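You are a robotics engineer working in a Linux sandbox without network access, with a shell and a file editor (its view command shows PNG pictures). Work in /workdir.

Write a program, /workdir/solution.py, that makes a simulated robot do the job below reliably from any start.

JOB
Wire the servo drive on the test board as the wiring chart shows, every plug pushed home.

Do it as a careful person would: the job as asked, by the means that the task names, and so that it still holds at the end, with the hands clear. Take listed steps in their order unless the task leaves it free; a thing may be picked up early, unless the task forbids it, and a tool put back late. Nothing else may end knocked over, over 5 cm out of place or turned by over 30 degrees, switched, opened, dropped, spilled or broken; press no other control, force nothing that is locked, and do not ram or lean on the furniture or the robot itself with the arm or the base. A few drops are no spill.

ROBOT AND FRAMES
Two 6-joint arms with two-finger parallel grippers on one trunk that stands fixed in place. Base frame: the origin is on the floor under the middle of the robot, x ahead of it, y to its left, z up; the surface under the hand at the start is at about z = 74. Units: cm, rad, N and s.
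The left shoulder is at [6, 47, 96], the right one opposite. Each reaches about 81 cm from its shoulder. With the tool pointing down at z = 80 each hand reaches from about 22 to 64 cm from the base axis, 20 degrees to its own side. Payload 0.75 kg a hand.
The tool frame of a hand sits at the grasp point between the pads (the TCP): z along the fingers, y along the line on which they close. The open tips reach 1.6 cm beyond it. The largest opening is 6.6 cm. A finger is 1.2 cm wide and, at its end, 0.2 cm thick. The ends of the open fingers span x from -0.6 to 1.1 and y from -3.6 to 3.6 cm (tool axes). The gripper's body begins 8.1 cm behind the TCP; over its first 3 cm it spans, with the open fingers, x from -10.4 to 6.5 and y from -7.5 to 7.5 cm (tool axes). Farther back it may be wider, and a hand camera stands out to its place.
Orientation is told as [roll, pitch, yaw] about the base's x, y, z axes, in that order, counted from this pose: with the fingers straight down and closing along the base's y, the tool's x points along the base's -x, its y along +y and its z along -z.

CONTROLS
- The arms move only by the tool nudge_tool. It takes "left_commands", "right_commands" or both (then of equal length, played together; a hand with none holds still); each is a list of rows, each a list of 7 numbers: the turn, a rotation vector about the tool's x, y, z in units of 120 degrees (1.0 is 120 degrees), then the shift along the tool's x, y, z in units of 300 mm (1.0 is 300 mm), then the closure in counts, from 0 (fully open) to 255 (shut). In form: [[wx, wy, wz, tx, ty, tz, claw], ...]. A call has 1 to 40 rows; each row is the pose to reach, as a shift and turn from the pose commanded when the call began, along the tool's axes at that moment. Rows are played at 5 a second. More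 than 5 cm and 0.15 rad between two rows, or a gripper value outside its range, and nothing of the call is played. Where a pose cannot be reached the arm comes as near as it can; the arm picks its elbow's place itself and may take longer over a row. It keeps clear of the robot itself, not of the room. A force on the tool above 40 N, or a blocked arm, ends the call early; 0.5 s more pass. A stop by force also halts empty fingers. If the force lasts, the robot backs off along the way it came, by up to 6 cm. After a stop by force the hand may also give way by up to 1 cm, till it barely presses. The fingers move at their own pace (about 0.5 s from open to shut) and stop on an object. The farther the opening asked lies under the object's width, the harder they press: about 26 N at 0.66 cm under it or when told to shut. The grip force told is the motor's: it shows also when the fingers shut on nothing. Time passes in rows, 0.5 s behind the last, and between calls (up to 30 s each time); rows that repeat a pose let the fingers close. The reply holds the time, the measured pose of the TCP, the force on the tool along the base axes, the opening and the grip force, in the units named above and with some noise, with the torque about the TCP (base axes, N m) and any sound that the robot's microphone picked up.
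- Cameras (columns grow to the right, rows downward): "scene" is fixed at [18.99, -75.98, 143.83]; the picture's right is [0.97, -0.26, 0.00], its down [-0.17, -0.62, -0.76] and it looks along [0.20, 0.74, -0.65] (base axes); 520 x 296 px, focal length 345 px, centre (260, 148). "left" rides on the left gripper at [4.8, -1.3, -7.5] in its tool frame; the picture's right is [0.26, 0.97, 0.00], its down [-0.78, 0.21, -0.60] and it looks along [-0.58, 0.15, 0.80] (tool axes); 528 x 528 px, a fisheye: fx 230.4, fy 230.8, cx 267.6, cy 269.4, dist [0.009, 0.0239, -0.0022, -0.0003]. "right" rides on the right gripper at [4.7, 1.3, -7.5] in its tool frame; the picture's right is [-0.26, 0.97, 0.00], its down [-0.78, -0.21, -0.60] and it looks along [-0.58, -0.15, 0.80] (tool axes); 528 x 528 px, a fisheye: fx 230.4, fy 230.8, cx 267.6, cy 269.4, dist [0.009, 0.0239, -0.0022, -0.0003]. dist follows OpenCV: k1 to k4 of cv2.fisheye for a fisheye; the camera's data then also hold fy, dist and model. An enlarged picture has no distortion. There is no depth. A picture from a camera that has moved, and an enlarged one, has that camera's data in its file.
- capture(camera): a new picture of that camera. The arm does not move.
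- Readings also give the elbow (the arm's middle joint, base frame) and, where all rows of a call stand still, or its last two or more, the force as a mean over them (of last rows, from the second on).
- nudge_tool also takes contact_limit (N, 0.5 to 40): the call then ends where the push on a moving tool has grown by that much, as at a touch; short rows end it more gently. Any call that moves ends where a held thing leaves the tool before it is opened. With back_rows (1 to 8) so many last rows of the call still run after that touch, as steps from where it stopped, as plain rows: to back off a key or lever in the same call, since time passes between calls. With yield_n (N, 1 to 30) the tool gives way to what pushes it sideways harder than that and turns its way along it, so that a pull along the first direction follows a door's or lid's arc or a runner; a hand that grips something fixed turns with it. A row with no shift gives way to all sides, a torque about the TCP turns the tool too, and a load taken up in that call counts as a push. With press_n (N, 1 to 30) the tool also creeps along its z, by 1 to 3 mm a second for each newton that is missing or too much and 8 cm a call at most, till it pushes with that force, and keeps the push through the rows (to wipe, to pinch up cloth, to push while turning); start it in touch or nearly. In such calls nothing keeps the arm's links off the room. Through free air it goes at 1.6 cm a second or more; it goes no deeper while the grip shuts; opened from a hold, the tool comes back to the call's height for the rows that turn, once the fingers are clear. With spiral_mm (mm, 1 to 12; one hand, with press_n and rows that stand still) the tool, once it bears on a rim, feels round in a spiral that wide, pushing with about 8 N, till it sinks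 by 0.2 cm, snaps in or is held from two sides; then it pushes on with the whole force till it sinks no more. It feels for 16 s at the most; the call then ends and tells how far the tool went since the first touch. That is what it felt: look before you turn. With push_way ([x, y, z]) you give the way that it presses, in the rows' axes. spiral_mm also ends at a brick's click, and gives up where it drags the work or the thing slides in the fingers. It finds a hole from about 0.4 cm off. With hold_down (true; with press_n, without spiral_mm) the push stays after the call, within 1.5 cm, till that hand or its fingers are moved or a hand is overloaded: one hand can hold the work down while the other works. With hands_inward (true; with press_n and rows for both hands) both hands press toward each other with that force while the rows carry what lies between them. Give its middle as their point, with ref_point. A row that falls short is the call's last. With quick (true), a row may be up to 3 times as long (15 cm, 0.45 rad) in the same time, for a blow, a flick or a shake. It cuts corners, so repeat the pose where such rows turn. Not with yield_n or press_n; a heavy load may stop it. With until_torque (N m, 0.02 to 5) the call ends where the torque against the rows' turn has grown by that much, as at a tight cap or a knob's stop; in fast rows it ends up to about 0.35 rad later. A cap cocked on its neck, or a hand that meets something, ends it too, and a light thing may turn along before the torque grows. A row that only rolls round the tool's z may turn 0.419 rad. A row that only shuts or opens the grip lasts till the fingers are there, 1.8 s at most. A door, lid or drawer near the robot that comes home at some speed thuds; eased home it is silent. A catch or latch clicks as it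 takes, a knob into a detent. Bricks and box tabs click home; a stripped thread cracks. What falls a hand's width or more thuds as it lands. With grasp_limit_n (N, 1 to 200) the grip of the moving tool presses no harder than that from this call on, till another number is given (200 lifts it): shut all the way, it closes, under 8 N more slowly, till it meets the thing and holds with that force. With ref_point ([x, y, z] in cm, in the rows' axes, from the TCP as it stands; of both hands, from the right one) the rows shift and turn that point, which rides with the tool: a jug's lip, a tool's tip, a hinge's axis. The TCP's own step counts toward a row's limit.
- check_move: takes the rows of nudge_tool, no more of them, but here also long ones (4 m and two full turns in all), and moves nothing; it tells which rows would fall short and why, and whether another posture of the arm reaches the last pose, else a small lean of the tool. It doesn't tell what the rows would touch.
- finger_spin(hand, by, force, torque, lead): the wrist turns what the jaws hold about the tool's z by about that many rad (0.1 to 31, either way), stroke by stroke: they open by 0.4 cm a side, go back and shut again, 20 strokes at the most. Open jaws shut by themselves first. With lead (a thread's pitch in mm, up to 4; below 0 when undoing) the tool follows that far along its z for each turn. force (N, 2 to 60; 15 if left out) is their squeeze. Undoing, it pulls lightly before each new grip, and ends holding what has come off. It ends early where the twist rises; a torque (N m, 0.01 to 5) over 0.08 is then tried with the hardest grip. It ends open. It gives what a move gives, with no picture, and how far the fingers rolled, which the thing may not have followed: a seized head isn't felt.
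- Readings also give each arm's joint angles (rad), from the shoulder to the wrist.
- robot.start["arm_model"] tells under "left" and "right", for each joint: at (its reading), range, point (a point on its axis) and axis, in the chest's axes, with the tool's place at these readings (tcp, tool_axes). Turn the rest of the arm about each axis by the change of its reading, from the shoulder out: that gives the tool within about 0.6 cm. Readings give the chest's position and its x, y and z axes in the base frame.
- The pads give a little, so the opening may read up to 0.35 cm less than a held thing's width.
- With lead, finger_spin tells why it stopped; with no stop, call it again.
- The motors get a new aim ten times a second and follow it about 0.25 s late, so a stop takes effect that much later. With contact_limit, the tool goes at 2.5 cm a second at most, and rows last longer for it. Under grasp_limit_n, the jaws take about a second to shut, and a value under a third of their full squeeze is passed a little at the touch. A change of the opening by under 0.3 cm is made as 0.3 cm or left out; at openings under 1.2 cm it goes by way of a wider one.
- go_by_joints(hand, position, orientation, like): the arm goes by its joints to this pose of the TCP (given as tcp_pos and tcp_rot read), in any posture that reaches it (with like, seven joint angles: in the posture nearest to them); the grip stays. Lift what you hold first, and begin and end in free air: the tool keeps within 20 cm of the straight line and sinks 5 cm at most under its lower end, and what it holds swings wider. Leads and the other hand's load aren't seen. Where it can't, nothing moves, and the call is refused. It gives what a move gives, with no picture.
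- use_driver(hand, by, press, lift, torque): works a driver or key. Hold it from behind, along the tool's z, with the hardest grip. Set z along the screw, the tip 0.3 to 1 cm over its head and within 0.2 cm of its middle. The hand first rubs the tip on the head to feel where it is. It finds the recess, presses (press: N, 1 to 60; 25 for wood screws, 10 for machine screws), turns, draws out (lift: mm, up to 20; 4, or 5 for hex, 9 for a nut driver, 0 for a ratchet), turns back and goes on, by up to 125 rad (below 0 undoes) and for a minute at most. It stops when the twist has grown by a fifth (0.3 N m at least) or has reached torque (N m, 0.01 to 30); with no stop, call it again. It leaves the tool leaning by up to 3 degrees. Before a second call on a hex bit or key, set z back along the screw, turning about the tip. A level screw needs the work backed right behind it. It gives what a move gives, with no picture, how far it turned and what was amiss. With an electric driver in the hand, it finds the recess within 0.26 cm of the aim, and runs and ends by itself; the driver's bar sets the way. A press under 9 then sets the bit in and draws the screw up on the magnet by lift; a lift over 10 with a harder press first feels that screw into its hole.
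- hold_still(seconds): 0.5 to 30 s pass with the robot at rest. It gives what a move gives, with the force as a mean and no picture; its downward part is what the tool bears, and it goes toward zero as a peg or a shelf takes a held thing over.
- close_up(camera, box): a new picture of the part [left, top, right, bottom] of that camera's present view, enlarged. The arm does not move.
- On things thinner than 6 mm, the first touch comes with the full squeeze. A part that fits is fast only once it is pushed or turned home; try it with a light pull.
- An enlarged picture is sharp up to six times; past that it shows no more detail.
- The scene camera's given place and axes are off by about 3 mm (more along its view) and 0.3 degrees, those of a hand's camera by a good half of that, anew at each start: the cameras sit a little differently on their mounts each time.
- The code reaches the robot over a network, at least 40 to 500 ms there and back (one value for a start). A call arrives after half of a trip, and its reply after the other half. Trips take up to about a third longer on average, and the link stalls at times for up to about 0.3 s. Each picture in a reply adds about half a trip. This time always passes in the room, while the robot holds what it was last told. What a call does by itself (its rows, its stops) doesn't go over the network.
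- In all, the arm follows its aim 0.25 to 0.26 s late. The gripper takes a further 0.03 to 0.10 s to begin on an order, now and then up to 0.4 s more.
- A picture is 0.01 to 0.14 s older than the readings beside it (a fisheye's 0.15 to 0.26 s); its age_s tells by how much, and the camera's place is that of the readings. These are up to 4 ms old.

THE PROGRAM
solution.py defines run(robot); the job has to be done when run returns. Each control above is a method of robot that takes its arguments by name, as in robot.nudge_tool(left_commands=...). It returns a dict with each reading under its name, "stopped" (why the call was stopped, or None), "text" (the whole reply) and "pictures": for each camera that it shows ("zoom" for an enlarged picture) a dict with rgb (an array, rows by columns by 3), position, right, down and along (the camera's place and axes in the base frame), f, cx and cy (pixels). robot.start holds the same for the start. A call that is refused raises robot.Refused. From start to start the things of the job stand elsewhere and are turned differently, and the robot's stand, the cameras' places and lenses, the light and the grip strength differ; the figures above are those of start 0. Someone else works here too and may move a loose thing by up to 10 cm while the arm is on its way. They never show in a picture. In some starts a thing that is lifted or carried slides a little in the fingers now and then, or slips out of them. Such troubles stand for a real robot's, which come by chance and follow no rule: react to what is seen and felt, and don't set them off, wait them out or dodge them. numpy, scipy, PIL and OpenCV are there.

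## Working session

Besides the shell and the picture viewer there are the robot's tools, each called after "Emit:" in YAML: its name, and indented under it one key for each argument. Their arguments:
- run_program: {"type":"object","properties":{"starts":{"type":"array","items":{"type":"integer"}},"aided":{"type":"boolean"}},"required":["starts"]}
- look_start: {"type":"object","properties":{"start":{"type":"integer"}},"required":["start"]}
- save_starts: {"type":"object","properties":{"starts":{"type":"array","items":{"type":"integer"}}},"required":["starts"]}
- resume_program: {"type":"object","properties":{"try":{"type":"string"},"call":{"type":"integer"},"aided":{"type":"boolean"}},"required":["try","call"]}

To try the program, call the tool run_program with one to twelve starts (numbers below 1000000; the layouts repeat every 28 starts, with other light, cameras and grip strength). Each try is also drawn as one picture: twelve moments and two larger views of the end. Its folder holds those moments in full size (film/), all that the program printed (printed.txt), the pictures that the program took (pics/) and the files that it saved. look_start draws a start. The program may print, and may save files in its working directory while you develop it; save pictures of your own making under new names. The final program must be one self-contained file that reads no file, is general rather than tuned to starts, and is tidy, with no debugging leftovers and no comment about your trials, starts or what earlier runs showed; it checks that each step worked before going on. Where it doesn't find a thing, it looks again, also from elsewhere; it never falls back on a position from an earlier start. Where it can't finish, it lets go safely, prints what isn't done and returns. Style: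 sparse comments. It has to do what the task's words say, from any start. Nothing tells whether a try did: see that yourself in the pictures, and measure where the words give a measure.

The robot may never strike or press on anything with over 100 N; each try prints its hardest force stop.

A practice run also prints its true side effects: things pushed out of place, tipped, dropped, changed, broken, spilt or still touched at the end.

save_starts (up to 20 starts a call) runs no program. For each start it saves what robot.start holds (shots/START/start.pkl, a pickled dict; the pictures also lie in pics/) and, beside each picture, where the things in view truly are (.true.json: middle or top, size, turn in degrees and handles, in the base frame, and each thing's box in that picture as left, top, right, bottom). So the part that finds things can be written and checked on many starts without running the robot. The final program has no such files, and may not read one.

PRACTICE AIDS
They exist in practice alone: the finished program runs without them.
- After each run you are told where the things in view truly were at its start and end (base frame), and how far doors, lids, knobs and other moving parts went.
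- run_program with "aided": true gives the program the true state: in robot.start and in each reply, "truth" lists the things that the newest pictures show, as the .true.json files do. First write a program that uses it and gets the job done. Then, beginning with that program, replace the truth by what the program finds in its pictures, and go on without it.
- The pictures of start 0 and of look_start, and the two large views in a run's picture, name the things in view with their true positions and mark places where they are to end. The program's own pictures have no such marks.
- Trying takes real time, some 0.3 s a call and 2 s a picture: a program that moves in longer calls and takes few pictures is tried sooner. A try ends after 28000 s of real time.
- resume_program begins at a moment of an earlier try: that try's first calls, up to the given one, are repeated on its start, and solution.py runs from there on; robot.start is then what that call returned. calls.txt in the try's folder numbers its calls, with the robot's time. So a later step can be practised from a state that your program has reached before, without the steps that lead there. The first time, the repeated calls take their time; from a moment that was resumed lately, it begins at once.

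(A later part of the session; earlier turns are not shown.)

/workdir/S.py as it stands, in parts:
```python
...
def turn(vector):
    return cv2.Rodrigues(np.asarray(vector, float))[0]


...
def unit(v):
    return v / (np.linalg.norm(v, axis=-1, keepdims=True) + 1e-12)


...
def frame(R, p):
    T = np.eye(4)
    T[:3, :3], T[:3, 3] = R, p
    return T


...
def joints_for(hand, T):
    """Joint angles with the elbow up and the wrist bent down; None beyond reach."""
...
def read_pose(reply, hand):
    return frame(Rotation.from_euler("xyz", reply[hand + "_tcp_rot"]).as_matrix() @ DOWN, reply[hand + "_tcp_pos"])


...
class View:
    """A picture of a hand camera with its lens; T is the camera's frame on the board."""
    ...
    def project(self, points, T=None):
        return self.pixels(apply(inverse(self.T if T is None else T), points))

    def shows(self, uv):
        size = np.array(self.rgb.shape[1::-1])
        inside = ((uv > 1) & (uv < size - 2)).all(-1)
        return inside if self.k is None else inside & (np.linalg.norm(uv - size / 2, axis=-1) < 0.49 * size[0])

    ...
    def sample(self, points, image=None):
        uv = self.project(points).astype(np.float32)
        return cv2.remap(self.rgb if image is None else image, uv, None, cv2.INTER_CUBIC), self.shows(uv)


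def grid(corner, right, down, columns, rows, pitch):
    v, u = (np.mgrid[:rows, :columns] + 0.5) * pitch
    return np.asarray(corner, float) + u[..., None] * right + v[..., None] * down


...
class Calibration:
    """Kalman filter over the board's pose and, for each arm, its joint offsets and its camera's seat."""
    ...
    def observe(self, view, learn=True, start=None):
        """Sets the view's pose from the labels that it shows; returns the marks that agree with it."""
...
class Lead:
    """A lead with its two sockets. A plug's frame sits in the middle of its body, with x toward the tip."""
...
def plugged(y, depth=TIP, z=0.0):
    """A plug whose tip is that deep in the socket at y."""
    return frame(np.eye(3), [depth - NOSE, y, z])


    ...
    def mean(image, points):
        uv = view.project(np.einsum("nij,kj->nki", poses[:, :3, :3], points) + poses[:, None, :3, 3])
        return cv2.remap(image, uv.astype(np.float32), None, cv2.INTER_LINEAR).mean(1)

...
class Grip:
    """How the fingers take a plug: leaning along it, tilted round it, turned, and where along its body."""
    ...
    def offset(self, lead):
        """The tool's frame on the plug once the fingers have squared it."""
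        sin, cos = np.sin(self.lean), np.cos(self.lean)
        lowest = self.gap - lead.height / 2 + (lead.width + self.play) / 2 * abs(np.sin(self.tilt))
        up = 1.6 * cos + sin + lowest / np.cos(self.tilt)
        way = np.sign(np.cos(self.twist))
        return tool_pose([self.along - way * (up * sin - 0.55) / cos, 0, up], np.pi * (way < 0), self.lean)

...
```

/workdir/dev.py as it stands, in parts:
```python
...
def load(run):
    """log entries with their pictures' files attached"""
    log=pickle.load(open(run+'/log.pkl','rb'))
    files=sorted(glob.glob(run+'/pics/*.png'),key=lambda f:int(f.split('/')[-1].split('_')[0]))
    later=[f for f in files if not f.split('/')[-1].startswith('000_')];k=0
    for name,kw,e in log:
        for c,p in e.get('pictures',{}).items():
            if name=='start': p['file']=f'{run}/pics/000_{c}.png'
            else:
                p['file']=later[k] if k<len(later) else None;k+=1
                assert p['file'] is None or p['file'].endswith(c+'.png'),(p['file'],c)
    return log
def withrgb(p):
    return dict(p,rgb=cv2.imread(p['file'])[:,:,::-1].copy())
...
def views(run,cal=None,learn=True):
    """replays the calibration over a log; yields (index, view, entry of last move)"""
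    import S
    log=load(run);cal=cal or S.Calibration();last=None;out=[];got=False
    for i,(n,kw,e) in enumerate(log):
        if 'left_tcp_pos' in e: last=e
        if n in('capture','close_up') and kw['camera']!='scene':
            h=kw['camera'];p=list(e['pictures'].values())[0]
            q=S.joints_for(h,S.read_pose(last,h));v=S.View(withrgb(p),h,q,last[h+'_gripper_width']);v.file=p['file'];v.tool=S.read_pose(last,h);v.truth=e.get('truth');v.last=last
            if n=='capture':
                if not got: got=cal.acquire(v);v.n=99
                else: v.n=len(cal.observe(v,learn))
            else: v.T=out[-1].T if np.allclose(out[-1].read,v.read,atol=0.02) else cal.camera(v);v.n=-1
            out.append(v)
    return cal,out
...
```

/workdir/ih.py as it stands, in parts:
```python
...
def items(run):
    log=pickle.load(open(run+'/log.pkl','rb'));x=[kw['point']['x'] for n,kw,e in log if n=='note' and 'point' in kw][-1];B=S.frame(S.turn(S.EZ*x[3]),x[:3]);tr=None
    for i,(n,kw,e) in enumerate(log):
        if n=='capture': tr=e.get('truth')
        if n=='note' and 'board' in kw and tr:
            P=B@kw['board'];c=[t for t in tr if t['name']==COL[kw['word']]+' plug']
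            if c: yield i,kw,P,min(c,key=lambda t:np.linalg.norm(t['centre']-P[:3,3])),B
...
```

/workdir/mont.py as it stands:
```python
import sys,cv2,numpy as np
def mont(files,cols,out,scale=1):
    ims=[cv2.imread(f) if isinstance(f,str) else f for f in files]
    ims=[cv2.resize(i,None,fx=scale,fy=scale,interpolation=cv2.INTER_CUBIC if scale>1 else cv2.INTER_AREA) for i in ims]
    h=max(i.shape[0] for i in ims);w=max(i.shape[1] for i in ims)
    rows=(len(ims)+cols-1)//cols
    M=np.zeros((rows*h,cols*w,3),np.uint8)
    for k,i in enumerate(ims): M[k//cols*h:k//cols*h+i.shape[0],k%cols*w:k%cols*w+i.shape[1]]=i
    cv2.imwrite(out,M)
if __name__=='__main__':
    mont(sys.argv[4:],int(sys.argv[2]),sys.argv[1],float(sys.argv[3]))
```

```bash
cd /workdir && cat > z2.py <<'E'
import pickle,numpy as np,sys
np.set_printoptions(precision=2,suppress=True,linewidth=220)
run,col,hand,a,b=sys.argv[1:6]
log=[x for x in pickle.load(open(f'runs/{run}/log.pkl','rb')) if x[0]!='note']
for i,(n,kw,e) in enumerate(log):
  if int(a)<=i<=int(b) and n not in('capture','close_up'):
    tr=e.get('truth') or []
    p=np.array(e[hand+'_tcp_pos'])
    c=sorted([t for t in tr if t['name']==col+' plug'],key=lambda t:np.linalg.norm(t['centre']-p))[:1]
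    print(i,n[:5],len(kw.get(hand+'_commands',[])),e.get('t'),p,np.array(e[hand+'_tcp_rot']),[(t['centre'],t['yaw'],t['tilt']) for t in c], e.get(hand+'_gripper_width'),e.get(hand+'_gripper_force'),e[hand+'_ft_force'],[l[:150] for l in e['text'].split('\n') if not l.startswith(('left','right','chest','t:','truth','stops so far'))])
E
python3 z2.py 018_start0 black right 50 61; python3 z2.py 018_start0 black left 88 98;  python3 z2.py 018_start7 green right 246 259
```

```text
50 nudge 2 102.0 [48.78  3.62 79.79] [ 0.01 -0.57  0.05] [([50.0, 2.8, 78.3], -91.0, 87)] 2.13 26.4 [-22.6, -20.1, 3.3] []
51 nudge 2 103.2 [48.82  3.62 79.79] [ 0.01 -0.57  0.04] [([50.0, 2.8, 78.3], -91.0, 87)] 2.13 25.7 [-28.1, -21.5, 3.4] []
52 nudge 2 104.4 [49.13  3.58 79.77] [ 0.02 -0.57  0.04] [([50.2, 2.8, 78.3], -90.0, 87)] 2.09 26.2 [-16.7, -4.3, 1.9] []
53 nudge 2 105.5 [49.18  3.56 79.79] [ 0.02 -0.57  0.04] [([50.3, 2.8, 78.3], -90.0, 87)] 2.09 25.8 [-27.5, -11.9, 1.6] []
54 nudge 2 106.8 [49.26  3.7  79.76] [ 0.01 -0.57  0.04] [([50.3, 2.8, 78.3], -90.0, 87)] 2.09 26.2 [11.4, 19.9, 2.0] ['stopped in row 2 (right hand): the force on the tool passed its limit at 40 N (the readings are from after the stop); the commanded pose is now the me']
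55 nudge 4 108.1 [48.92  3.57 79.95] [ 0.01 -0.57  0.05] [([50.1, 2.7, 78.5], -89.0, 84)] 2.09 26.6 [-13.9, -23.0, -0.4] ['stopped in row 3 (right hand): the force on the tool passed its limit at 40 N (the readings are from after the stop); the commanded pose is now the me']
56 nudge 7 110.2 [40.97  3.99 77.87] [ 0.04 -0.58  0.04] [([42.4, 3.1, 76.5], -88.0, 85)] 2.09 26.4 [1.2, 2.4, 2.3] []
57 nudge 2 111.7 [40.84  4.04 77.69] [ 0.04 -0.58  0.04] [([42.5, 4.1, 75.5], -33.0, 80)] 3.19 0.0 [-2.7, -7.2, 3.1] []
58 nudge 5 113.4 [41.03  4.33 86.61] [ 0.07 -0.61  0.03] [([42.6, 4.2, 75.5], -5.0, 78)] 3.19 0.2 [-0.2, -1.5, -5.4] []
59 go_by 0 114.4 [40.9   4.2  86.58] [ 0.06 -0.6   0.04] [([42.6, 4.2, 75.5], -5.0, 78)] 3.19 0.1 [-1.5, -4.2, 1.1] []
60 nudge 20 119.2 [ 44.26 -34.3   98.01] [-0.01 -0.04  0.04] [([42.6, 4.2, 75.5], -5.0, 78)] 2.89 0.1 [-0.6, 0.9, -8.5] []
88 nudge 2 168.2 [50.08 19.97 79.17] [ 0.02 -0.2   0.01] [([50.3, 19.5, 78.3], 90.0, 87)] 2.09 25.9 [-18.0, -2.2, 1.1] []
89 nudge 2 169.4 [50.08 19.96 79.17] [ 0.02 -0.2   0.01] [([50.3, 19.5, 78.3], 90.0, 87)] 2.09 26.0 [-24.6, 0.6, -0.6] []
90 nudge 2 170.5 [50.14 19.97 79.17] [ 0.02 -0.2   0.01] [([50.3, 19.5, 78.3], 90.0, 87)] 2.09 25.6 [-25.9, -2.0, -1.5] []
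91 nudge 2 171.7 [50.18 19.99 79.18] [ 0.02 -0.2   0.01] [([50.4, 19.5, 78.3], 90.0, 87)] 2.09 26.0 [-33.8, 0.7, -2.1] []
92 nudge 2 172.9 [50.2  19.99 79.18] [ 0.01 -0.2   0.01] [([50.4, 19.5, 78.3], 89.0, 87)] 2.09 25.6 [-35.2, -0.2, -2.7] []
93 nudge 2 174.1 [50.2  19.99 79.18] [ 0.01 -0.2   0.01] [([50.4, 19.5, 78.3], 89.0, 86)] 2.09 26.5 [-34.1, -2.7, -3.9] []
94 nudge 2 175.2 [50.2  20.03 79.21] [ 0.02 -0.2   0.02] [([50.4, 19.5, 78.3], 90.0, 86)] 2.09 26.1 [2.0, 0.3, 2.6] ['stopped in row 2 (left hand): the force on the tool passed its limit at 40 N (the readings are from after the stop); the commanded pose is now the mea']
95 nudge 4 177.1 [50.05 20.09 79.38] [-0.   -0.23  0.01] [([50.4, 19.5, 78.4], 89.0, 84)] 2.09 25.6 [0.6, 1.3, -5.9] ['stopped in row 4 (left hand): the force on the tool passed its limit at 40 N (the readings are from after the stop); the commanded pose is now the mea']
96 nudge 7 179.2 [41.7  20.07 77.07] [-0.   -0.25  0.01] [([42.1, 19.4, 76.0], 90.0, 87)] 2.09 26.3 [1.4, -0.6, 3.8] []
97 nudge 2 181.4 [41.68 20.06 77.05] [-0.01 -0.25  0.01] [([43.2, 20.7, 74.7], 118.0, 90)] 3.19 0.1 [-2.1, 0.7, -1.3] []
98 nudge 4 183.0 [41.84 19.7  85.57] [-0.01 -0.26  0.02] [([43.2, 21.0, 74.7], 122.0, 90)] 3.19 0.0 [-0.2, 0.8, -6.1] []
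246 nudge 2 446.6 [44.7  -0.85 79.43] [-0.02 -0.25  0.03] [([45.1, -1.0, 78.3], -90.0, 87)] 1.46 26.0 [-12.3, -5.6, 2.6] []
247 nudge 2 447.7 [44.89 -0.88 79.43] [-0.02 -0.25  0.03] [([45.2, -1.0, 78.3], -90.0, 87)] 1.46 26.0 [-17.0, -7.5, 1.3] []
248 nudge 2 448.9 [45.05 -0.85 79.42] [-0.01 -0.25  0.02] [([45.4, -1.0, 78.3], -90.0, 87)] 1.46 26.0 [-26.7, -15.1, 2.3] []
249 nudge 2 450.1 [45.18 -0.84 79.4 ] [-0.01 -0.25  0.02] [([45.5, -1.0, 78.3], -90.0, 87)] 1.46 26.4 [-30.3, -12.5, 1.4] []
250 nudge 2 451.3 [45.19 -0.84 79.4 ] [-0.01 -0.25  0.02] [([45.5, -1.0, 78.3], -90.0, 87)] 1.46 26.0 [-32.9, -13.9, -0.3] []
251 nudge 2 452.5 [45.2  -0.85 79.4 ] [-0.01 -0.25  0.02] [([45.5, -1.0, 78.3], -90.0, 87)] 1.46 26.3 [-30.3, -5.3, -1.4] []
252 nudge 2 454.1 [45.25 -0.81 79.42] [-0.01 -0.25  0.02] [([45.6, -1.0, 78.3], -90.0, 87)] 1.46 25.5 [4.3, 5.6, 0.8] ['stopped in row 2 (right hand): the force on the tool passed its limit at 40 N (the readings are from after the stop); the commanded pose is now the me']
253 nudge 4 455.5 [45.19 -0.87 79.44] [-0.01 -0.27  0.02] [([45.6, -1.0, 78.3], -89.0, 86)] 1.46 25.8 [-10.5, -14.4, -3.9] ['stopped in row 4 (right hand): the force on the tool passed its limit at 40 N (the readings are from after the stop); the commanded pose is now the me']
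254 nudge 7 456.7 [44.06 -0.78 80.03] [ 0.01 -0.29  0.02] [([45.5, -0.9, 78.4], -91.0, 86)] 1.48 26.7 [-18.5, -21.1, 3.4] ['stopped in row 3 (right hand): the force on the tool passed its limit at 40 N (the readings are from after the stop); the commanded pose is now the me']
255 nudge 2 458.1 [44.92 -0.81 80.28] [ 0.01 -0.29  0.02] [([45.5, -0.9, 78.3], -91.0, 86)] 2.57 0.0 [-0.4, 0.9, 1.7] []
256 nudge 4 459.7 [46.01 -0.7  86.41] [ 0.03 -0.31  0.02] [([45.5, -0.9, 78.3], -91.0, 86)] 2.57 0.1 [-2.0, -0.5, -5.3] []
257 go_by 0 460.8 [45.83 -0.9  86.53] [ 0.02 -0.3   0.02] [([45.5, -0.9, 78.3], -91.0, 86)] 2.57 0.0 [-12.6, -16.0, -1.5] []
258 nudge 18 465.2 [ 39.28 -34.95  97.97] [-0.02 -0.01  0.04] [([45.5, -0.9, 78.3], -91.0, 86)] 2.97 0.0 [10.2, 4.2, -0.7] []
```

```bash
cd /workdir && ls runs/018_start1/film; cat runs/018_start1/calls.txt | sed -n 340,350p | cut -c1-200; python3 mont.py v/a.png 3 1 runs/018_start1/film/*0[789]*.png runs/018_start1/film/*1[012]*.png
```

```text
00_0s.png
01_36s.png
02_78s.png
03_116s.png
04_162s.png
05_228s.png
06_316s.png
07_439s.png
08_607s.png
09_709s.png
10_828s.png
11_952s.png
340 537.6 s nudge_tool
341 537.6 s capture
342 537.8 s close_up
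343 540.0 s nudge_tool
344 541.1 s nudge_tool
345 542.1 s nudge_tool
346 543.1 s nudge_tool
347 544.1 s nudge_tool
348 545.1 s nudge_tool
349 546.4 s nudge_tool
350 548.2 s nudge_tool
```

```bash
cd /workdir && cat > z4.py <<'E'
import sys,re,glob,numpy as np
rows=[]
for run in sorted(glob.glob(f'runs/{sys.argv[1]}_*')):
    F=[]
    for l in open(run+'/o.txt'):
        if l.startswith('PLAN'): w=l.split();col,y,hand=w[1:4];lean=w[4].strip('[,');tl=w[5].strip(',');k=0
        if l.startswith('  F'):
            n=[float(x) for x in re.findall(r'-?\d+\.?\d*',l.split("['")[0])]
            if len(n)>=14: F.append(n)
        if l.startswith('push'):
            k+=1
            if F and F[-1][1]>0.45 and k==1:
                a=np.array(F);d={int(f):x for f,x in a[:,:2]}
                m=a[min(len(a)-1,3)];e=a[-2 if len(a)>1 else -1]
                rows.append((col,run[9:],f"{y:>6} {hand[0]} {lean:4} {tl:5} {'SNAP' if 'SNAP' in l else 'fail'} F{a[-1,0]:.0f} d:"+' '.join(f'{x:.2f}' for x in a[1::2,1][:4])+f" | yaw {m[12]:.0f} tilt {m[13]:.0f}->{e[13]:.0f} grip y,z {e[4]:.2f} {e[5]:.2f} f {e[6]:.0f} {e[7]:.0f} {e[8]:.0f}"))
            F=[]
for r in sorted(rows): print(r[0][:3],r[1][5:],r[2])
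E
python3 z4.py 018
```

```text
bla 0    9.2 r 0.6  0.13  fail F18 d:0.19 0.53 0.64 | yaw 1 tilt 87->87 grip y,z -0.08 0.00 f -27 -12 2
bla 0  25.87 l 0.3  0     fail F33 d:0.32 0.47 0.51 0.61 | yaw 181 tilt 87->86 grip y,z 0.03 -0.07 f -34 -3 -4
bla 1    9.2 l 0.3  0     SNAP F24 d:0.29 0.33 0.50 0.73 | yaw -0 tilt 87->87 grip y,z -0.04 0.01 f -36 5 0
bla 1  25.87 l 0.3  0     SNAP F21 d:0.23 0.27 0.50 | yaw -0 tilt 91->91 grip y,z -0.03 -0.01 f -27 1 -2
bla 16    9.2 l 0.38 0.13  fail F24 d:0.42 0.59 0.78 0.99 | yaw 1 tilt 84->86 grip y,z 0.14 -0.11 f -33 8 1
bla 16  25.87 l 0.3  0     fail F30 d:0.33 0.47 0.51 0.80 | yaw 1 tilt 87->86 grip y,z 0.12 -0.08 f -38 6 -3
bla 2    9.2 l 0.3  0     SNAP F24 d:0.22 0.40 0.60 0.91 | yaw -0 tilt 87->86 grip y,z 0.10 0.09 f -33 7 1
bla 2  25.87 l 0.3  0     fail F27 d:0.34 0.44 0.54 0.68 | yaw 1 tilt 84->84 grip y,z 0.05 0.01 f -33 2 1
bla 2  25.87 l 0.6  0     SNAP F21 d:0.41 0.71 1.01 | yaw 1 tilt 88->88 grip y,z 0.06 -0.08 f -20 1 -1
bla 3    9.2 l 0.3  0     SNAP F18 d:0.31 0.36 0.82 | yaw 1 tilt 89->89 grip y,z -0.01 -0.01 f -23 3 -1
bla 4    9.2 l 0.3  0     fail F24 d:0.32 0.44 0.62 0.75 | yaw 0 tilt 86->85 grip y,z 0.10 -0.03 f -32 2 -0
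bla 4    9.2 l 0.3  0     fail F27 d:0.31 0.50 0.63 0.70 | yaw 0 tilt 85->84 grip y,z 0.10 -0.07 f -39 5 -1
bla 4    9.2 l 0.3  0     fail F27 d:0.31 0.52 0.54 0.69 | yaw 1 tilt 85->85 grip y,z 0.12 -0.00 f -32 1 -1
bla 4  25.87 l 0.3  0     fail F33 d:0.29 0.43 0.46 0.58 | yaw 1 tilt 87->83 grip y,z 0.07 0.23 f -35 -2 -1
bla 5  25.87 l 0.3  0     SNAP F27 d:0.37 0.45 0.66 0.80 | yaw 0 tilt 87->86 grip y,z 0.07 -0.06 f -39 3 -2
bla 6    9.2 r 0.38 0     SNAP F18 d:0.27 0.59 0.95 | yaw -1 tilt 89->89 grip y,z 0.02 -0.09 f -30 -17 -0
bla 7    9.2 l 0.3  0     SNAP F27 d:0.29 0.53 0.72 0.87 | yaw 0 tilt 86->86 grip y,z 0.04 -0.04 f -38 7 -3
bla 7  25.87 l 0.3  0     fail F30 d:0.37 0.42 0.48 0.52 | yaw 0 tilt 88->87 grip y,z 0.03 0.00 f -31 -3 -5
bla 8  25.87 l 0.3  -0.13 fail F30 d:0.38 0.48 0.51 0.57 | yaw 2 tilt 85->84 grip y,z 0.04 -0.05 f -36 1 -5
bla 8  25.87 l 0.3  0     fail F27 d:0.39 0.52 0.58 0.64 | yaw 3 tilt 82->81 grip y,z -0.04 0.01 f -35 1 5
blu 0   -9.2 r 0.38 -0.25 SNAP F21 d:0.30 0.55 0.81 | yaw 175 tilt 87->87 grip y,z -0.03 0.09 f -28 -2 2
blu 0 -19.12 r 0.3  0     SNAP F18 d:0.31 0.61 1.11 | yaw 185 tilt 87->88 grip y,z -0.04 0.10 f -24 -3 3
blu 1   -9.2 r 0.6  0     SNAP F21 d:0.35 0.55 0.91 | yaw -0 tilt 90->90 grip y,z 0.07 0.05 f -22 -0 -1
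blu 1 -19.12 r 0.15 0     SNAP F21 d:0.23 0.55 0.85 | yaw -0 tilt 87->87 grip y,z 0.04 0.09 f -29 -4 1
blu 16   -9.2 r 0.3  0     SNAP F18 d:0.15 0.68 1.20 | yaw -1 tilt 88->88 grip y,z 0.00 0.03 f -23 -3 0
blu 16 -19.12 r 0.3  0     SNAP F18 d:0.10 0.68 1.17 | yaw -0 tilt 89->89 grip y,z -0.00 -0.02 f -22 -2 -3
blu 2   -9.2 r 0.3  0     SNAP F24 d:0.31 0.61 0.75 1.04 | yaw -0 tilt 88->88 grip y,z 0.01 0.03 f -32 -4 0
blu 2 -19.12 r 0.3  0     SNAP F21 d:0.37 0.62 0.88 | yaw -0 tilt 87->87 grip y,z 0.04 0.02 f -26 -2 0
blu 3   -9.2 r 0.47 0     SNAP F21 d:0.30 0.69 0.98 | yaw 1 tilt 85->87 grip y,z 0.08 0.06 f -24 2 1
blu 3 -19.12 r 0.3  0     SNAP F21 d:0.52 0.74 0.96 | yaw -2 tilt 87->87 grip y,z 0.05 0.02 f -23 1 -0
blu 4   -9.2 l 0.47 0     SNAP F21 d:0.32 0.60 0.94 | yaw 2 tilt 88->88 grip y,z 0.08 0.03 f -32 14 -0
blu 5   -9.2 r 0.72 0     SNAP F18 d:0.42 0.59 1.08 | yaw 0 tilt 89->89 grip y,z 0.03 0.00 f -23 -6 0
blu 5 -19.12 r 0.3  0     SNAP F18 d:0.28 0.56 1.02 | yaw 0 tilt 88->88 grip y,z 0.01 0.07 f -20 -1 1
blu 6   -9.2 r 0.3  0     SNAP F15 d:0.45 0.89 | yaw 0 tilt 89->89 grip y,z -0.02 0.07 f -18 -4 2
blu 6 -19.12 r 0.15 0.13  SNAP F18 d:0.36 0.58 1.03 | yaw 0 tilt 87->86 grip y,z 0.01 0.10 f -25 -3 4
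blu 7   -9.2 l 0.72 0     SNAP F27 d:0.46 0.63 0.75 0.76 | yaw 1 tilt 88->89 grip y,z -0.06 0.04 f -33 9 3
blu 7 -19.12 r 0.3  0     SNAP F21 d:0.43 0.62 0.82 | yaw -1 tilt 87->86 grip y,z -0.03 0.02 f -25 2 2
blu 8   -9.2 l 0.72 0     SNAP F12 d:0.58 1.17 | yaw 2 tilt 88->88 grip y,z 0.10 -0.01 f -18 14 2
blu 8 -19.12 r 0.3  0     SNAP F18 d:0.39 0.68 1.18 | yaw -0 tilt 89->88 grip y,z -0.01 0.02 f -20 0 -2
gre 0   -4.6 r 0.3  0     SNAP F21 d:0.30 0.55 0.85 | yaw 2 tilt 89->89 grip y,z -0.07 0.08 f -26 -3 1
gre 0 -27.09 r 0.38 0     SNAP F15 d:0.44 0.70 | yaw -0 tilt 88->88 grip y,z -0.03 0.06 f -23 -3 2
gre 1   -4.6 r 0.47 0     SNAP F18 d:0.17 0.64 0.95 | yaw -0 tilt 90->90 grip y,z 0.11 0.08 f -27 -11 -1
gre 1 -27.09 r 0.38 0.38  SNAP F18 d:0.27 0.54 0.96 | yaw 1 tilt 87->88 grip y,z 0.05 0.11 f -28 -5 4
gre 16   -4.6 r 0.3  0     SNAP F18 d:0.35 0.54 1.02 | yaw 1 tilt 88->88 grip y,z -0.00 0.03 f -23 -2 -2
gre 16 -27.09 r 0.38 0     SNAP F39 d:0.37 0.62 0.96 1.02 | yaw -0 tilt 89->87 grip y,z 0.09 0.14 f -37 6 -8
gre 2   -4.6 r 0.3  0     SNAP F21 d:0.40 0.66 0.97 | yaw -0 tilt 87->87 grip y,z -0.04 0.01 f -29 -5 0
gre 2 -27.09 r 0.38 -0.13 fail F30 d:0.25 0.58 0.76 0.85 | yaw -0 tilt 87->85 grip y,z -0.01 0.01 f -37 1 -5
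gre 2 -27.09 r 0.38 0     fail F30 d:0.34 0.58 0.78 0.82 | yaw -1 tilt 89->86 grip y,z -0.01 0.05 f -39 1 -1
gre 3   -4.6 r 0.3  0     fail F33 d:0.22 0.40 0.76 0.81 | yaw 7 tilt 86->84 grip y,z 0.15 0.10 f -33 5 2
gre 3   -4.6 r 0.3  0     fail F33 d:0.24 0.54 0.76 0.79 | yaw 5 tilt 85->85 grip y,z 0.07 0.13 f -37 -2 4
gre 3 -27.09 r 0.38 0     SNAP F24 d:0.43 0.58 0.72 1.05 | yaw -1 tilt 90->87 grip y,z 0.03 0.06 f -26 2 -1
gre 4   -4.6 l 0.3  0     fail F21 d:0.33 0.68 0.87 | yaw 1 tilt 87->86 grip y,z 0.05 0.05 f -35 11 2
gre 4   -4.6 l 0.3  0     fail F27 d:0.54 0.67 1.04 1.48 | yaw 0 tilt 87->84 grip y,z 0.06 0.10 f -37 11 2
gre 4 -27.09 r 0.38 0     SNAP F18 d:0.41 0.56 1.08 | yaw -1 tilt 90->90 grip y,z -0.09 -0.03 f -23 -4 0
gre 5   -4.6 r 0.38 0     fail F24 d:0.07 0.44 0.55 0.61 | yaw 0 tilt 90->90 grip y,z -0.01 0.01 f -37 -15 -0
gre 5   -4.6 r 0.38 0     fail F27 d:0.17 0.27 0.57 0.59 | yaw 0 tilt 90->89 grip y,z -0.05 -0.01 f -34 -7 -1
gre 5   -4.6 r 0.38 0     fail F27 d:0.27 0.51 0.61 0.65 | yaw -1 tilt 90->90 grip y,z 0.02 -0.02 f -35 -8 0
gre 5 -27.09 r 0.38 0     SNAP F27 d:0.20 0.45 0.60 0.84 | yaw 1 tilt 90->88 grip y,z -0.08 -0.05 f -35 -2 -2
gre 6   -4.6 r 0.3  0     SNAP F21 d:0.38 0.65 0.90 | yaw -4 tilt 87->87 grip y,z -0.02 0.07 f -27 -4 2
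gre 6 -27.09 r 0.38 0     SNAP F15 d:0.44 0.63 | yaw 0 tilt 90->90 grip y,z 0.03 0.01 f -21 -0 2
gre 7   -4.6 r 0.3  0     fail F24 d:0.35 0.70 0.84 0.90 | yaw 0 tilt 87->87 grip y,z 0.02 0.05 f -30 -5 -1
gre 7 -27.09 r 0.38 0     SNAP F24 d:0.36 0.47 0.82 1.06 | yaw 0 tilt 90->90 grip y,z 0.02 -0.01 f -28 2 -1
gre 8 -27.09 r 0.38 0     fail F24 d:0.27 0.43 0.78 0.83 | yaw 181 tilt 88->86 grip y,z 0.05 0.03 f -33 -3 4
gre 8 -27.09 r 0.38 0     fail F27 d:0.32 0.35 0.37 0.83 | yaw 167 tilt 88->82 grip y,z 0.01 0.18 f -39 -3 -1
red 0    0.0 r 0.3  0     SNAP F21 d:0.23 0.56 0.82 | yaw 1 tilt 87->87 grip y,z -0.04 0.13 f -34 -10 3
red 1    0.0 l 0.3  0     SNAP F24 d:0.39 0.58 0.73 1.13 | yaw -1 tilt 88->88 grip y,z 0.00 0.03 f -30 5 -2
red 16    0.0 l 0.3  0     SNAP F15 d:0.53 0.67 | yaw -9 tilt 88->88 grip y,z 0.03 0.04 f -21 6 3
red 16 -35.53 r 0.3  -0.38 fail F21 d:0.57 0.69 0.72 | yaw -3 tilt 87->87 grip y,z 0.01 -0.04 f -38 -3 -2
red 16 -35.53 r 0.3  0     fail F21 d:0.52 0.66 0.74 | yaw 7 tilt 88->88 grip y,z 0.03 -0.06 f -37 -2 -5
red 16 -35.53 r 0.3  0     fail F24 d:0.35 0.67 0.97 0.97 | yaw 3 tilt 88->87 grip y,z 0.00 -0.01 f -37 -1 -5
red 2    0.0 l 0.3  0     fail F21 d:0.49 0.71 0.83 | yaw 1 tilt 86->86 grip y,z 0.02 0.09 f -35 17 3
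red 2 -35.53 r 0.3  0     fail F24 d:0.40 0.64 0.74 0.86 | yaw -4 tilt 87->85 grip y,z 0.02 0.04 f -28 3 1
red 2 -35.53 r 0.3  0     fail F27 d:0.36 0.43 0.70 0.84 | yaw -3 tilt 88->84 grip y,z -0.01 0.09 f -33 2 4
red 3    0.0 l 0.3  0     SNAP F24 d:0.49 0.67 0.81 1.17 | yaw 2 tilt 86->87 grip y,z 0.04 0.04 f -23 -3 2
red 3 -35.53 r 0.3  0     fail F18 d:0.38 0.58 0.66 | yaw -3 tilt 87->86 grip y,z -0.05 0.05 f -22 -1 -2
red 3 -35.53 r 0.3  0     fail F18 d:0.39 0.68 0.71 | yaw -5 tilt 87->87 grip y,z 0.01 0.02 f -31 -2 1
red 4    0.0 l 0.3  0     SNAP F21 d:0.39 0.71 0.98 | yaw 1 tilt 86->86 grip y,z 0.05 0.05 f -31 7 -1
red 4 -35.53 r 0.3  0     fail F15 d:0.51 0.52 | yaw -2 tilt 88->88 grip y,z -0.05 0.02 f -35 -7 3
red 5    0.0 l 0.3  0     fail F27 d:0.16 0.49 0.65 0.75 | yaw -1 tilt 87->87 grip y,z -0.00 0.01 f -27 -3 2
red 5 -35.53 r 0.3  0     fail F21 d:0.25 0.38 0.59 | yaw 0 tilt 88->87 grip y,z -0.06 0.03 f -32 -2 -1
red 5 -35.53 r 0.38 0     SNAP F24 d:0.29 0.51 0.67 1.12 | yaw -1 tilt 89->88 grip y,z -0.10 0.04 f -26 -0 -1
red 6    0.0 r 0.3  0     SNAP F24 d:0.30 0.61 0.71 1.04 | yaw 1 tilt 88->87 grip y,z -0.03 0.06 f -28 -1 0
red 6 -35.53 r 0.3  0     fail F15 d:0.18 0.51 | yaw 1 tilt 90->90 grip y,z -0.11 0.01 f -28 -1 1
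red 7    0.0 l 0.3  0     SNAP F15 d:0.32 0.61 | yaw 1 tilt 88->88 grip y,z 0.05 0.07 f -26 11 2
red 7 -35.53 r 0.3  -0.13 fail F18 d:0.32 0.53 0.55 | yaw -1 tilt 88->88 grip y,z -0.01 0.03 f -38 -6 1
red 8 -35.53 r 0.3  -0.25 fail F18 d:0.30 0.46 0.74 | yaw -0 tilt 87->85 grip y,z 0.01 0.11 f -25 -2 -3
yel 0    4.6 r 0.3  0     fail F24 d:0.33 0.44 0.58 0.58 | yaw 1 tilt 89->89 grip y,z -0.06 -0.06 f -35 -12 -6
yel 1    4.6 l 0.3  0     SNAP F21 d:0.24 0.36 0.62 | yaw -0 tilt 88->88 grip y,z 0.04 0.06 f -30 6 1
yel 1  20.87 l 0.3  0     SNAP F24 d:0.27 0.29 0.41 0.78 | yaw -0 tilt 88->88 grip y,z 0.07 0.02 f -27 -1 -3
yel 16    4.6 l 0.3  0     SNAP F24 d:0.28 0.41 0.58 0.86 | yaw 1 tilt 88->88 grip y,z 0.08 -0.07 f -34 10 0
yel 16    4.6 r 0.38 0     fail F27 d:0.28 0.47 0.55 0.69 | yaw -0 tilt 90->89 grip y,z -0.01 -0.16 f -21 11 -5
yel 16  20.87 l 0.3  0     SNAP F18 d:0.37 0.47 0.87 | yaw -0 tilt 88->88 grip y,z 0.05 -0.06 f -21 1 1
yel 2    4.6 r 0.38 0     SNAP F24 d:0.40 0.44 0.66 0.98 | yaw 1 tilt 90->89 grip y,z -0.12 -0.15 f -35 -16 -4
yel 2  20.87 l 0.3  0     fail F27 d:0.27 0.39 0.54 0.68 | yaw 1 tilt 88->88 grip y,z 0.01 0.02 f -38 3 4
yel 3    4.6 l 0.3  0     fail F21 d:0.29 0.39 0.63 | yaw 0 tilt 88->88 grip y,z 0.06 -0.00 f -26 3 2
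yel 3    4.6 r 0.47 0     fail F30 d:0.39 0.45 0.46 0.52 | yaw 0 tilt 89->86 grip y,z -0.02 -0.01 f -23 13 -4
yel 3  20.87 l 0.3  0     SNAP F18 d:0.35 0.44 0.87 | yaw -0 tilt 87->87 grip y,z 0.04 -0.01 f -27 6 2
yel 4    4.6 l 0.3  0     fail F24 d:0.36 0.50 0.78 0.85 | yaw 0 tilt 88->86 grip y,z 0.09 -0.01 f -37 7 -1
yel 4  20.87 l 0.3  0     SNAP F21 d:0.22 0.41 0.60 | yaw 1 tilt 88->88 grip y,z 0.07 -0.06 f -21 0 -1
yel 6    4.6 r 0.3  0     SNAP F27 d:0.33 0.49 0.53 0.73 | yaw 0 tilt 88->87 grip y,z -0.05 -0.04 f -37 -13 -2
yel 6  20.87 l 0.3  0     SNAP F18 d:0.29 0.42 0.87 | yaw 0 tilt 89->89 grip y,z 0.07 0.02 f -21 2 -2
yel 7    4.6 l 0.72 0.25  SNAP F12 d:0.03 0.49 | yaw 1 tilt 88->89 grip y,z -0.12 0.01 f -20 9 4
yel 7  20.87 l 0.3  0     SNAP F21 d:0.33 0.53 0.76 | yaw 0 tilt 88->87 grip y,z 0.04 -0.05 f -25 3 -2
yel 8    4.6 l 0.72 0     SNAP F15 d:0.46 0.82 | yaw 1 tilt 89->89 grip y,z 0.10 -0.08 f -18 5 1
yel 8  20.87 l 0.3  0     fail F30 d:0.27 0.47 0.53 0.57 | yaw 2 tilt 85->83 grip y,z 0.09 0.00 f -34 -1 0
```

View /workdir/v/a.png

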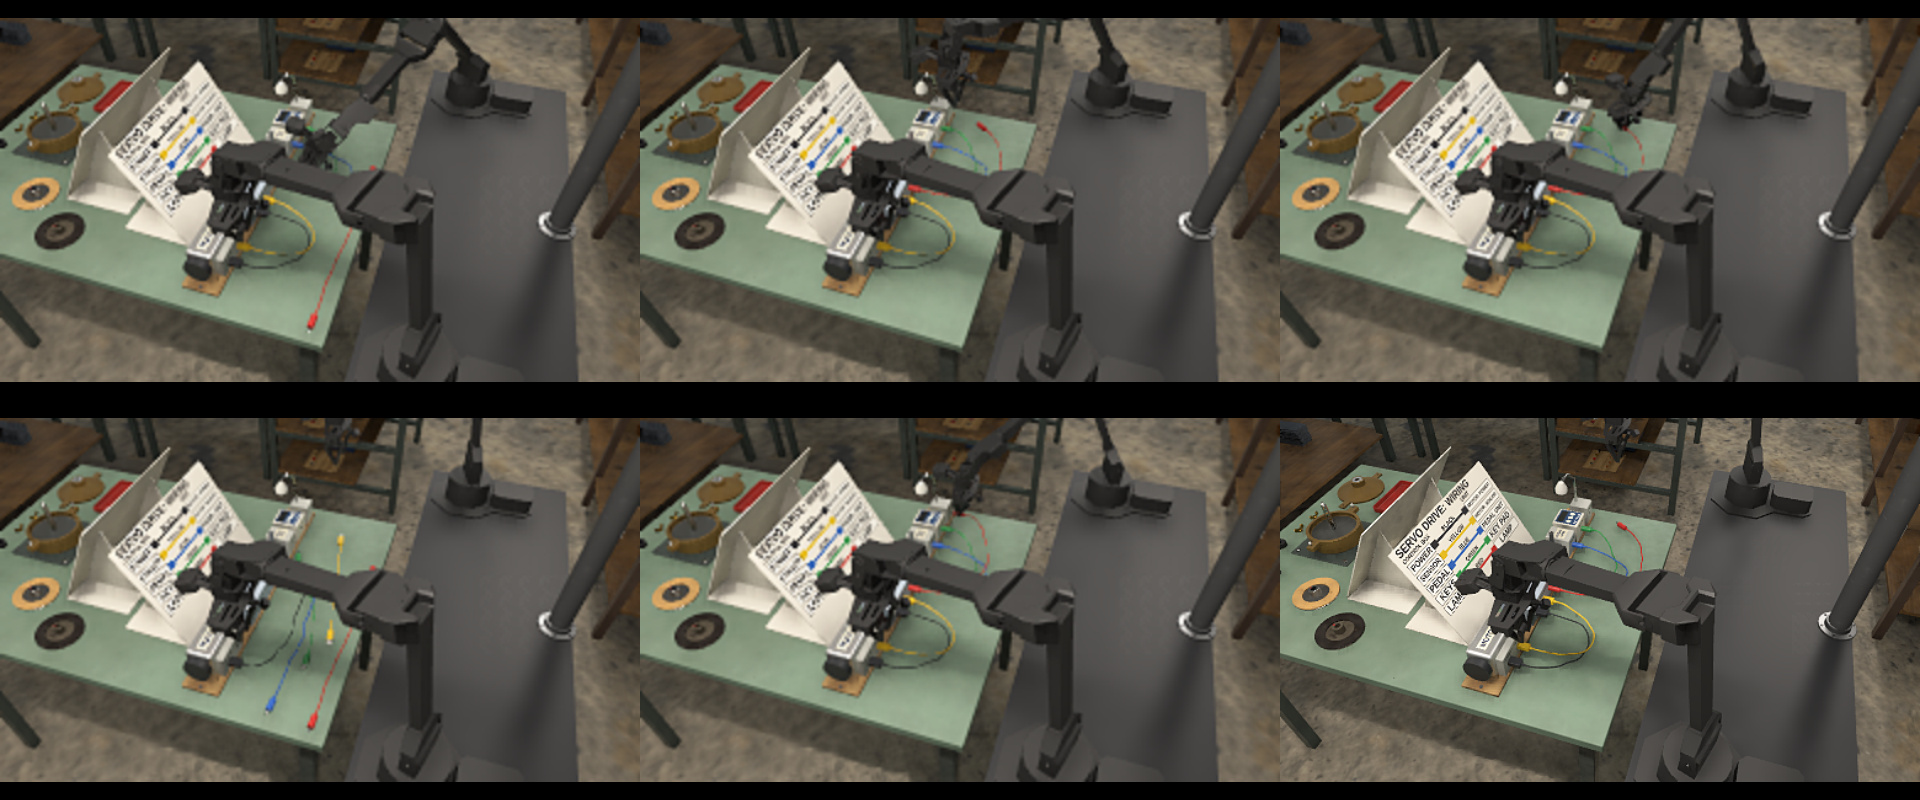

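```bash
cd /workdir && cat > z5.py <<'E'
import dev,cv2,numpy as np,S,pickle
from mont import mont
S.VERBOSE=False
run='runs/018_start1';log=dev.load(run);x=[kw['point']['x'] for n,kw,e in log if n=='note' and 'point' in kw][-1]
cal=S.Calibration();cal.x=x;cal.P*=1e-3;vs=[]
for i,(n,kw,e) in enumerate(log[:900]):
    if 'left_tcp_pos' in e: last=e
    if n=='capture' and kw['camera']=='right':
        p=e['pictures']['right']
        if not p['file']: break
        v=S.View(dev.withrgb(p),'right',S.joints_for('right',S.read_pose(last,'right')));cal.observe(v,False)
        if v.shows(v.project([5,-33,12])): vs.append((i,v))
print([(i,np.round(v.T[:3,3])) for i,v in vs])
pickle.dump(vs,open('lampviews.pkl','wb'))
ims=[]
seen=[]
for i,v in vs:
    if any(np.linalg.norm(v.T[:3,3]-s)<4 for s in seen): continue
    seen.append(v.T[:3,3])
    d=S.unit(np.array([6,-33,9])-v.T[:3,3]);r=S.unit(np.cross(d,S.EZ));dn=np.cross(d,r)
    c=np.array([6,-33,9])-12*r-12*dn
    im,_=v.sample(S.grid(c,r,dn,400,400,0.06));im=im[:,:,::-1].copy();cv2.putText(im,str(i),(3,14),0,0.5,(0,255,255),1);ims.append(im)
mont(ims[:8],4,'v/a.png',1)
E
python3 z5.py
```

```text
[(16, array([-31., -11.,  16.])), (18, array([-23.,  -7.,  12.])), (20, array([-20., -12.,  11.])), (22, array([-19., -15.,  13.])), (24, array([-19., -27.,  13.])), (26, array([-13., -38.,  27.])), (34, array([-13., -15.,  27.])), (36, array([-13., -38.,  27.])), (70, array([-13., -15.,  27.])), (72, array([-13., -38.,  27.])), (107, array([-13., -15.,  27.])), (109, array([-13., -38.,  27.])), (111, array([-6., -5.,  8.])), (118, array([-12., -26.,   7.])), (135, array([-13., -38.,  27.])), (143, array([-13., -15.,  27.])), (145, array([-13., -38.,  27.])), (154, array([-13.,  -3.,   5.])), (170, array([-13., -38.,  27.])), (178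, array([-13., -15.,  27.])), (180, array([-13., -38.,  27.])), (214, array([-13., -15.,  27.])), (216, array([-13., -38.,  27.])), (248, array([-13., -15.,  27.])), (250, array([-13., -38.,  27.])), (278, array([-13., -38.,  27.])), (286, array([-13., -15.,  27.])), (288, array([-13., -37.,  27.])), (297, array([-14.,  -8.,   4.])), (315, array([-13., -38.,  28.])), (323, array([-13., -15.,  27.])), (325, array([-13., -37.,  28.])), (359, array([-13., -15.,  27.])), (361, array([-13., -37.,  27.])), (363, array([-27., -18.,   8.])), (370, array([-12., -34.,   7.])), (381, array([-12., -34.,   7.])), (401, array([-12., -34.,   7.])), (423, array([-13., -38.,  28.])), (432, array([-13., -15.,  27.])), (434, array([-13., -38.,  27.])), (436, array([-16., -31.,   8.])), (443, array([-12., -34.,   7.])), (454, array([-12., -34.,   7.])), (492, array([-13., -38.,  27.])), (501, array([-13., -15.,  27.])), (503, array([-13., -38.,  27.])), (505, array([-16., -31.,   8.])), (512, array([-12., -34.,   7.])), (523, array([-12., -34.,   7.])), (537, array([-12., -34.,   7.])), (565, array([-13., -38.,  27.])), (574, array([-13., -15.,  27.])), (576, array([-13., -38.,  27.])), (578, array([-16., -31.,   8.])), (585, array([-12., -34.,   7.])), (596, array([-12., -34.,   7.])), (640, array([-13., -38.,  27.])), (649, array([-13., -15.,  27.])), (651, array([-13., -37.,  27.])), (653, array([-16., -31.,   8.])), (660, array([-12., -34.,   7.])), (671, array([-12., -34.,   7.])), (704, array([-13., -38.,  27.]))]
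```

View /workdir/v/a.png

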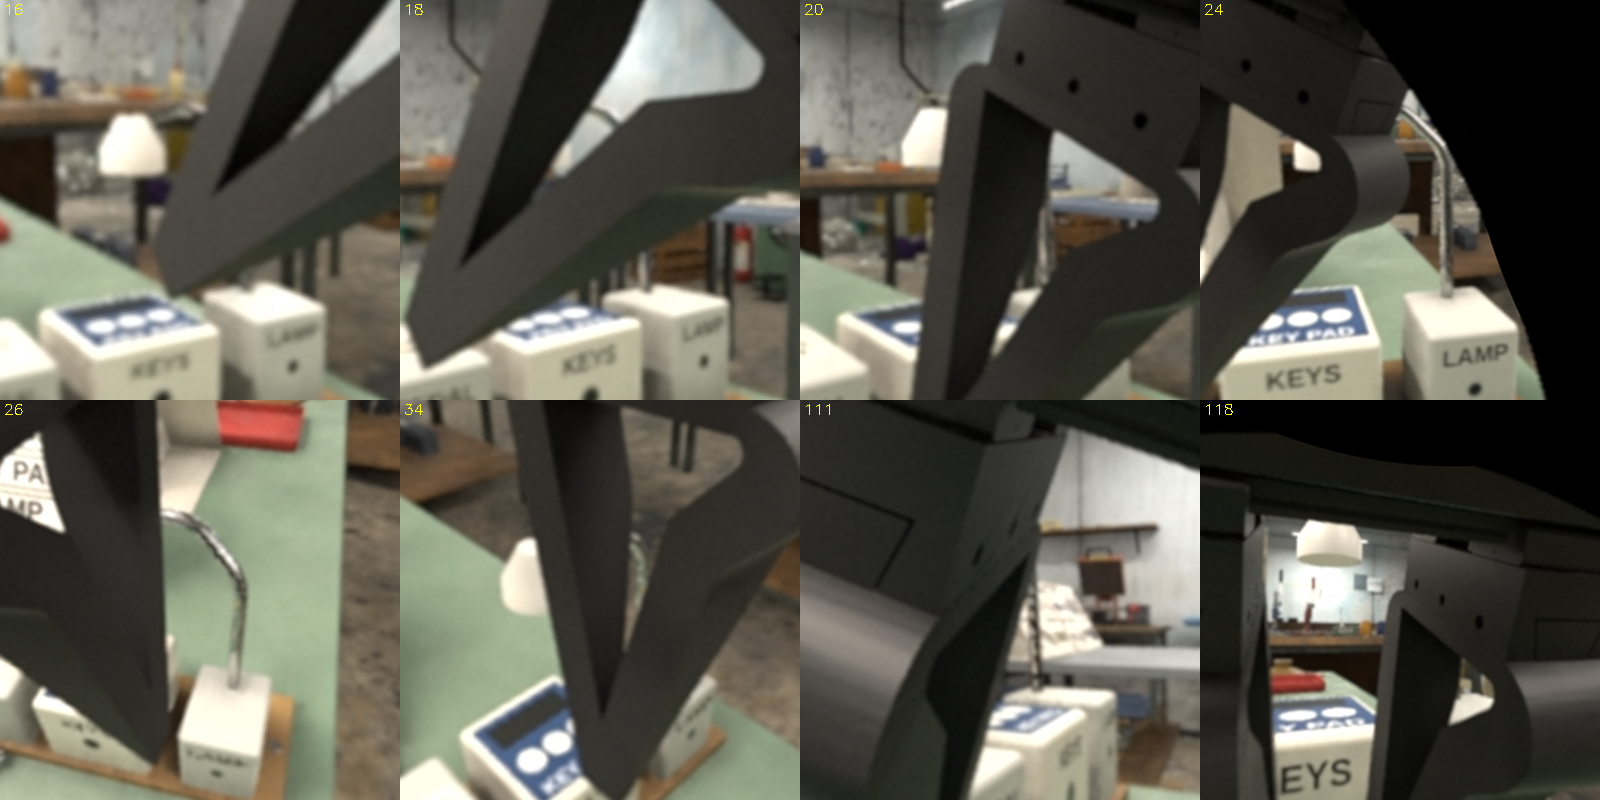

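```bash
cd /workdir && cat > z6.py <<'E'
import pickle,numpy as np,S
np.set_printoptions(precision=2,suppress=True,linewidth=200)
vs=dict(pickle.load(open('lampviews.pkl','rb')))
def ray(i,u,w):
    v=vs[i];d=S.unit(np.array([6,-33,9])-v.T[:3,3]);r=S.unit(np.cross(d,S.EZ));dn=np.cross(d,r)
    p=np.array([6,-33,9])+(u*0.06-12)*r+(w*0.06-12)*dn;return v.T[:3,3],S.unit(p-v.T[:3,3])
def tri(*o):
    R=[ray(*a) for a in o];A=sum(np.eye(3)-np.outer(d,d) for p,d in R);b=sum((np.eye(3)-np.outer(d,d))@p for p,d in R);x=np.linalg.solve(A,b)
    return x,[round(np.linalg.norm(np.cross(x-p,d)),2) for p,d in R]
print('pole base',tri((24,247,295),(26,235,285),(18,245,292)))
print('pole bend',tri((24,243,160),(26,240,185)))
print('shade',tri((16,132,148),(34,135,177),(118,128,143)))
print('shade top',tri((16,130,113),(34,135,138)))
for bx,by in ((46,-7),(53,-7),(48,-2),(53,3),(48,8),(53,14),(46,14)):
  o=[]
  for lean,roll in((0.47,0),(0.6,0),(0.47,0.25),(0.6,0.25),(0.72,0.25),(0.47,-0.25),(0.6,-0.25)):
    l=S.Lead('LAMP','red');T=S.frame(np.eye(3),[bx,by,78.2])@S.plugged(-35.53)@S.frame(S.turn(S.EX*roll),[0,0,0])@S.Grip(lean).offset(l)
    o.append(S.joints_for('right',T)[3:])
  print(bx,by,*o)
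E
python3 z6.py; python3 -c "
import pickle
s=pickle.load(open('/workdir/shots/0/start.pkl','rb'))
for j in s['arm_model']['right']['joints'] if 'joints' in s['arm_model']['right'] else s['arm_model']['right']: print(j)"
```

```text
pole base (array([  4.73, -35.65,   3.23]), [np.float64(0.04), np.float64(0.08), np.float64(0.05)])
pole bend (array([  5.19, -35.42,  11.4 ]), [np.float64(0.02), np.float64(0.02)])
shade (array([  6.53, -28.76,  12.25]), [np.float64(0.06), np.float64(0.01), np.float64(0.05)])
shade top (array([  6.76, -28.96,  14.31]), [np.float64(0.14), np.float64(0.14)])
46 -7 [-0.88  0.09  1.01] [-2.61  0.19  2.76] [ 1.51  0.23 -1.4 ] [ 2.37  0.29 -2.24] [ 2.75  0.46 -2.6 ] [-1.25  0.37  1.4 ] [-1.82  0.39  1.97]
53 -7 [-0.29  0.2   0.39] [-1.9   0.08  2.01] [ 0.99  0.27 -0.86] [ 1.89  0.21 -1.75] [ 2.56  0.33 -2.41] [-0.97  0.41  1.05] [-1.52  0.35  1.6 ]
48 -2 [-0.81  0.18  1.07] [-2.    0.2   2.27] [ 1.35  0.15 -1.1 ] [ 2.63  0.21 -2.35] [ 3.02  0.39 -2.71] [-1.06  0.46  1.31] [-1.51  0.45  1.77]
53 3 [-0.57  0.32  0.9 ] [-1.29  0.24  1.63] [ 0.59  0.17 -0.23] [ 2.67  0.07 -2.29] [-3.02  0.26 -2.86] [-0.85  0.58  1.12] [-1.2   0.51  1.48]
48 8 [-0.77  0.35  1.25] [-1.36  0.33  1.86] [0.04 0.07 0.46] [-2.52  0.14  3.06] [-2.6   0.34 -3.1 ] [-0.86  0.64  1.29] [-1.16  0.6   1.61]
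53 14 [-0.57  0.51  1.08] [-0.97  0.43  1.48] [-0.16  0.23  0.73] [-1.21  0.14  1.81] [-2.05  0.25  2.67] [-0.71  0.79  1.12] [-0.95  0.71  1.36]
46 14 [-0.75  0.45  1.37] [-1.18  0.44  1.82] [-0.68  0.14  1.34] [-1.88  0.2   2.57] [-2.18  0.37  2.92] [-0.78  0.75  1.33] [-1.03  0.71  1.58]
at
range
point
axis
slides
tcp
tool_axes
```

```bash
cd /workdir && cat > z7.py <<'E'
import sys,re,glob,numpy as np,collections
G=collections.defaultdict(list)
for run in sorted(glob.glob(f'runs/{sys.argv[1]}_*')):
    for l in open(run+'/o.txt'):
        if l.startswith('PLAN'): w=l.split();col,y,hand=w[1:4];lean=float(w[4].strip('[,'));k=0
        if l.startswith('in hand'): ih=[float(x) for x in re.findall(r'-?\d+\.?\d*',l)]
        if l.startswith('  in') and k==0:
            k=1;n=[float(x) for x in re.findall(r'-?\d+\.?\d*',prev)]
            if len(n)>=8: G[(col in('black','yellow'),hand,lean>0.45)].append((n[7],ih[4],(n[6]+90)%180-90))
        prev=l
for k,v in sorted(G.items()):
    v=np.array(v);print(k,len(v),'tilt',v[:,0].mean().round(1),v[:,0].std().round(1),'fit pitch',np.degrees(v[:,1]).mean().round(1),np.degrees(v[:,1]).std().round(1),'yaw',np.median(v[:,2]))
v=np.concatenate([np.array(v) for v in G.values()]);print(np.corrcoef(v[:,0],v[:,1])[0,1],np.polyfit(np.degrees(v[:,1]),v[:,0],1))
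E
python3 z7.py 018
```

```text
(False, 'left', False) 9 tilt 87.3 0.5 fit pitch -1.3 3.1 yaw 1.0
(False, 'left', True) 3 tilt 88.7 0.5 fit pitch -1.1 0.5 yaw 1.0
(False, 'right', False) 62 tilt 88.5 1.0 fit pitch -1.8 1.8 yaw -1.0
(False, 'right', True) 5 tilt 89.4 0.8 fit pitch -0.5 0.8 yaw 0.0
(True, 'left', False) 35 tilt 87.4 2.5 fit pitch -2.4 2.4 yaw 0.0
(True, 'left', True) 3 tilt 88.7 0.5 fit pitch -2.3 1.2 yaw 1.0
(True, 'right', False) 5 tilt 88.6 0.8 fit pitch -1.7 1.9 yaw 0.0
(True, 'right', True) 2 tilt 88.0 0.0 fit pitch -2.0 0.3 yaw 0.0
0.5428289447573954 [ 0.43155306 88.97703176]
```

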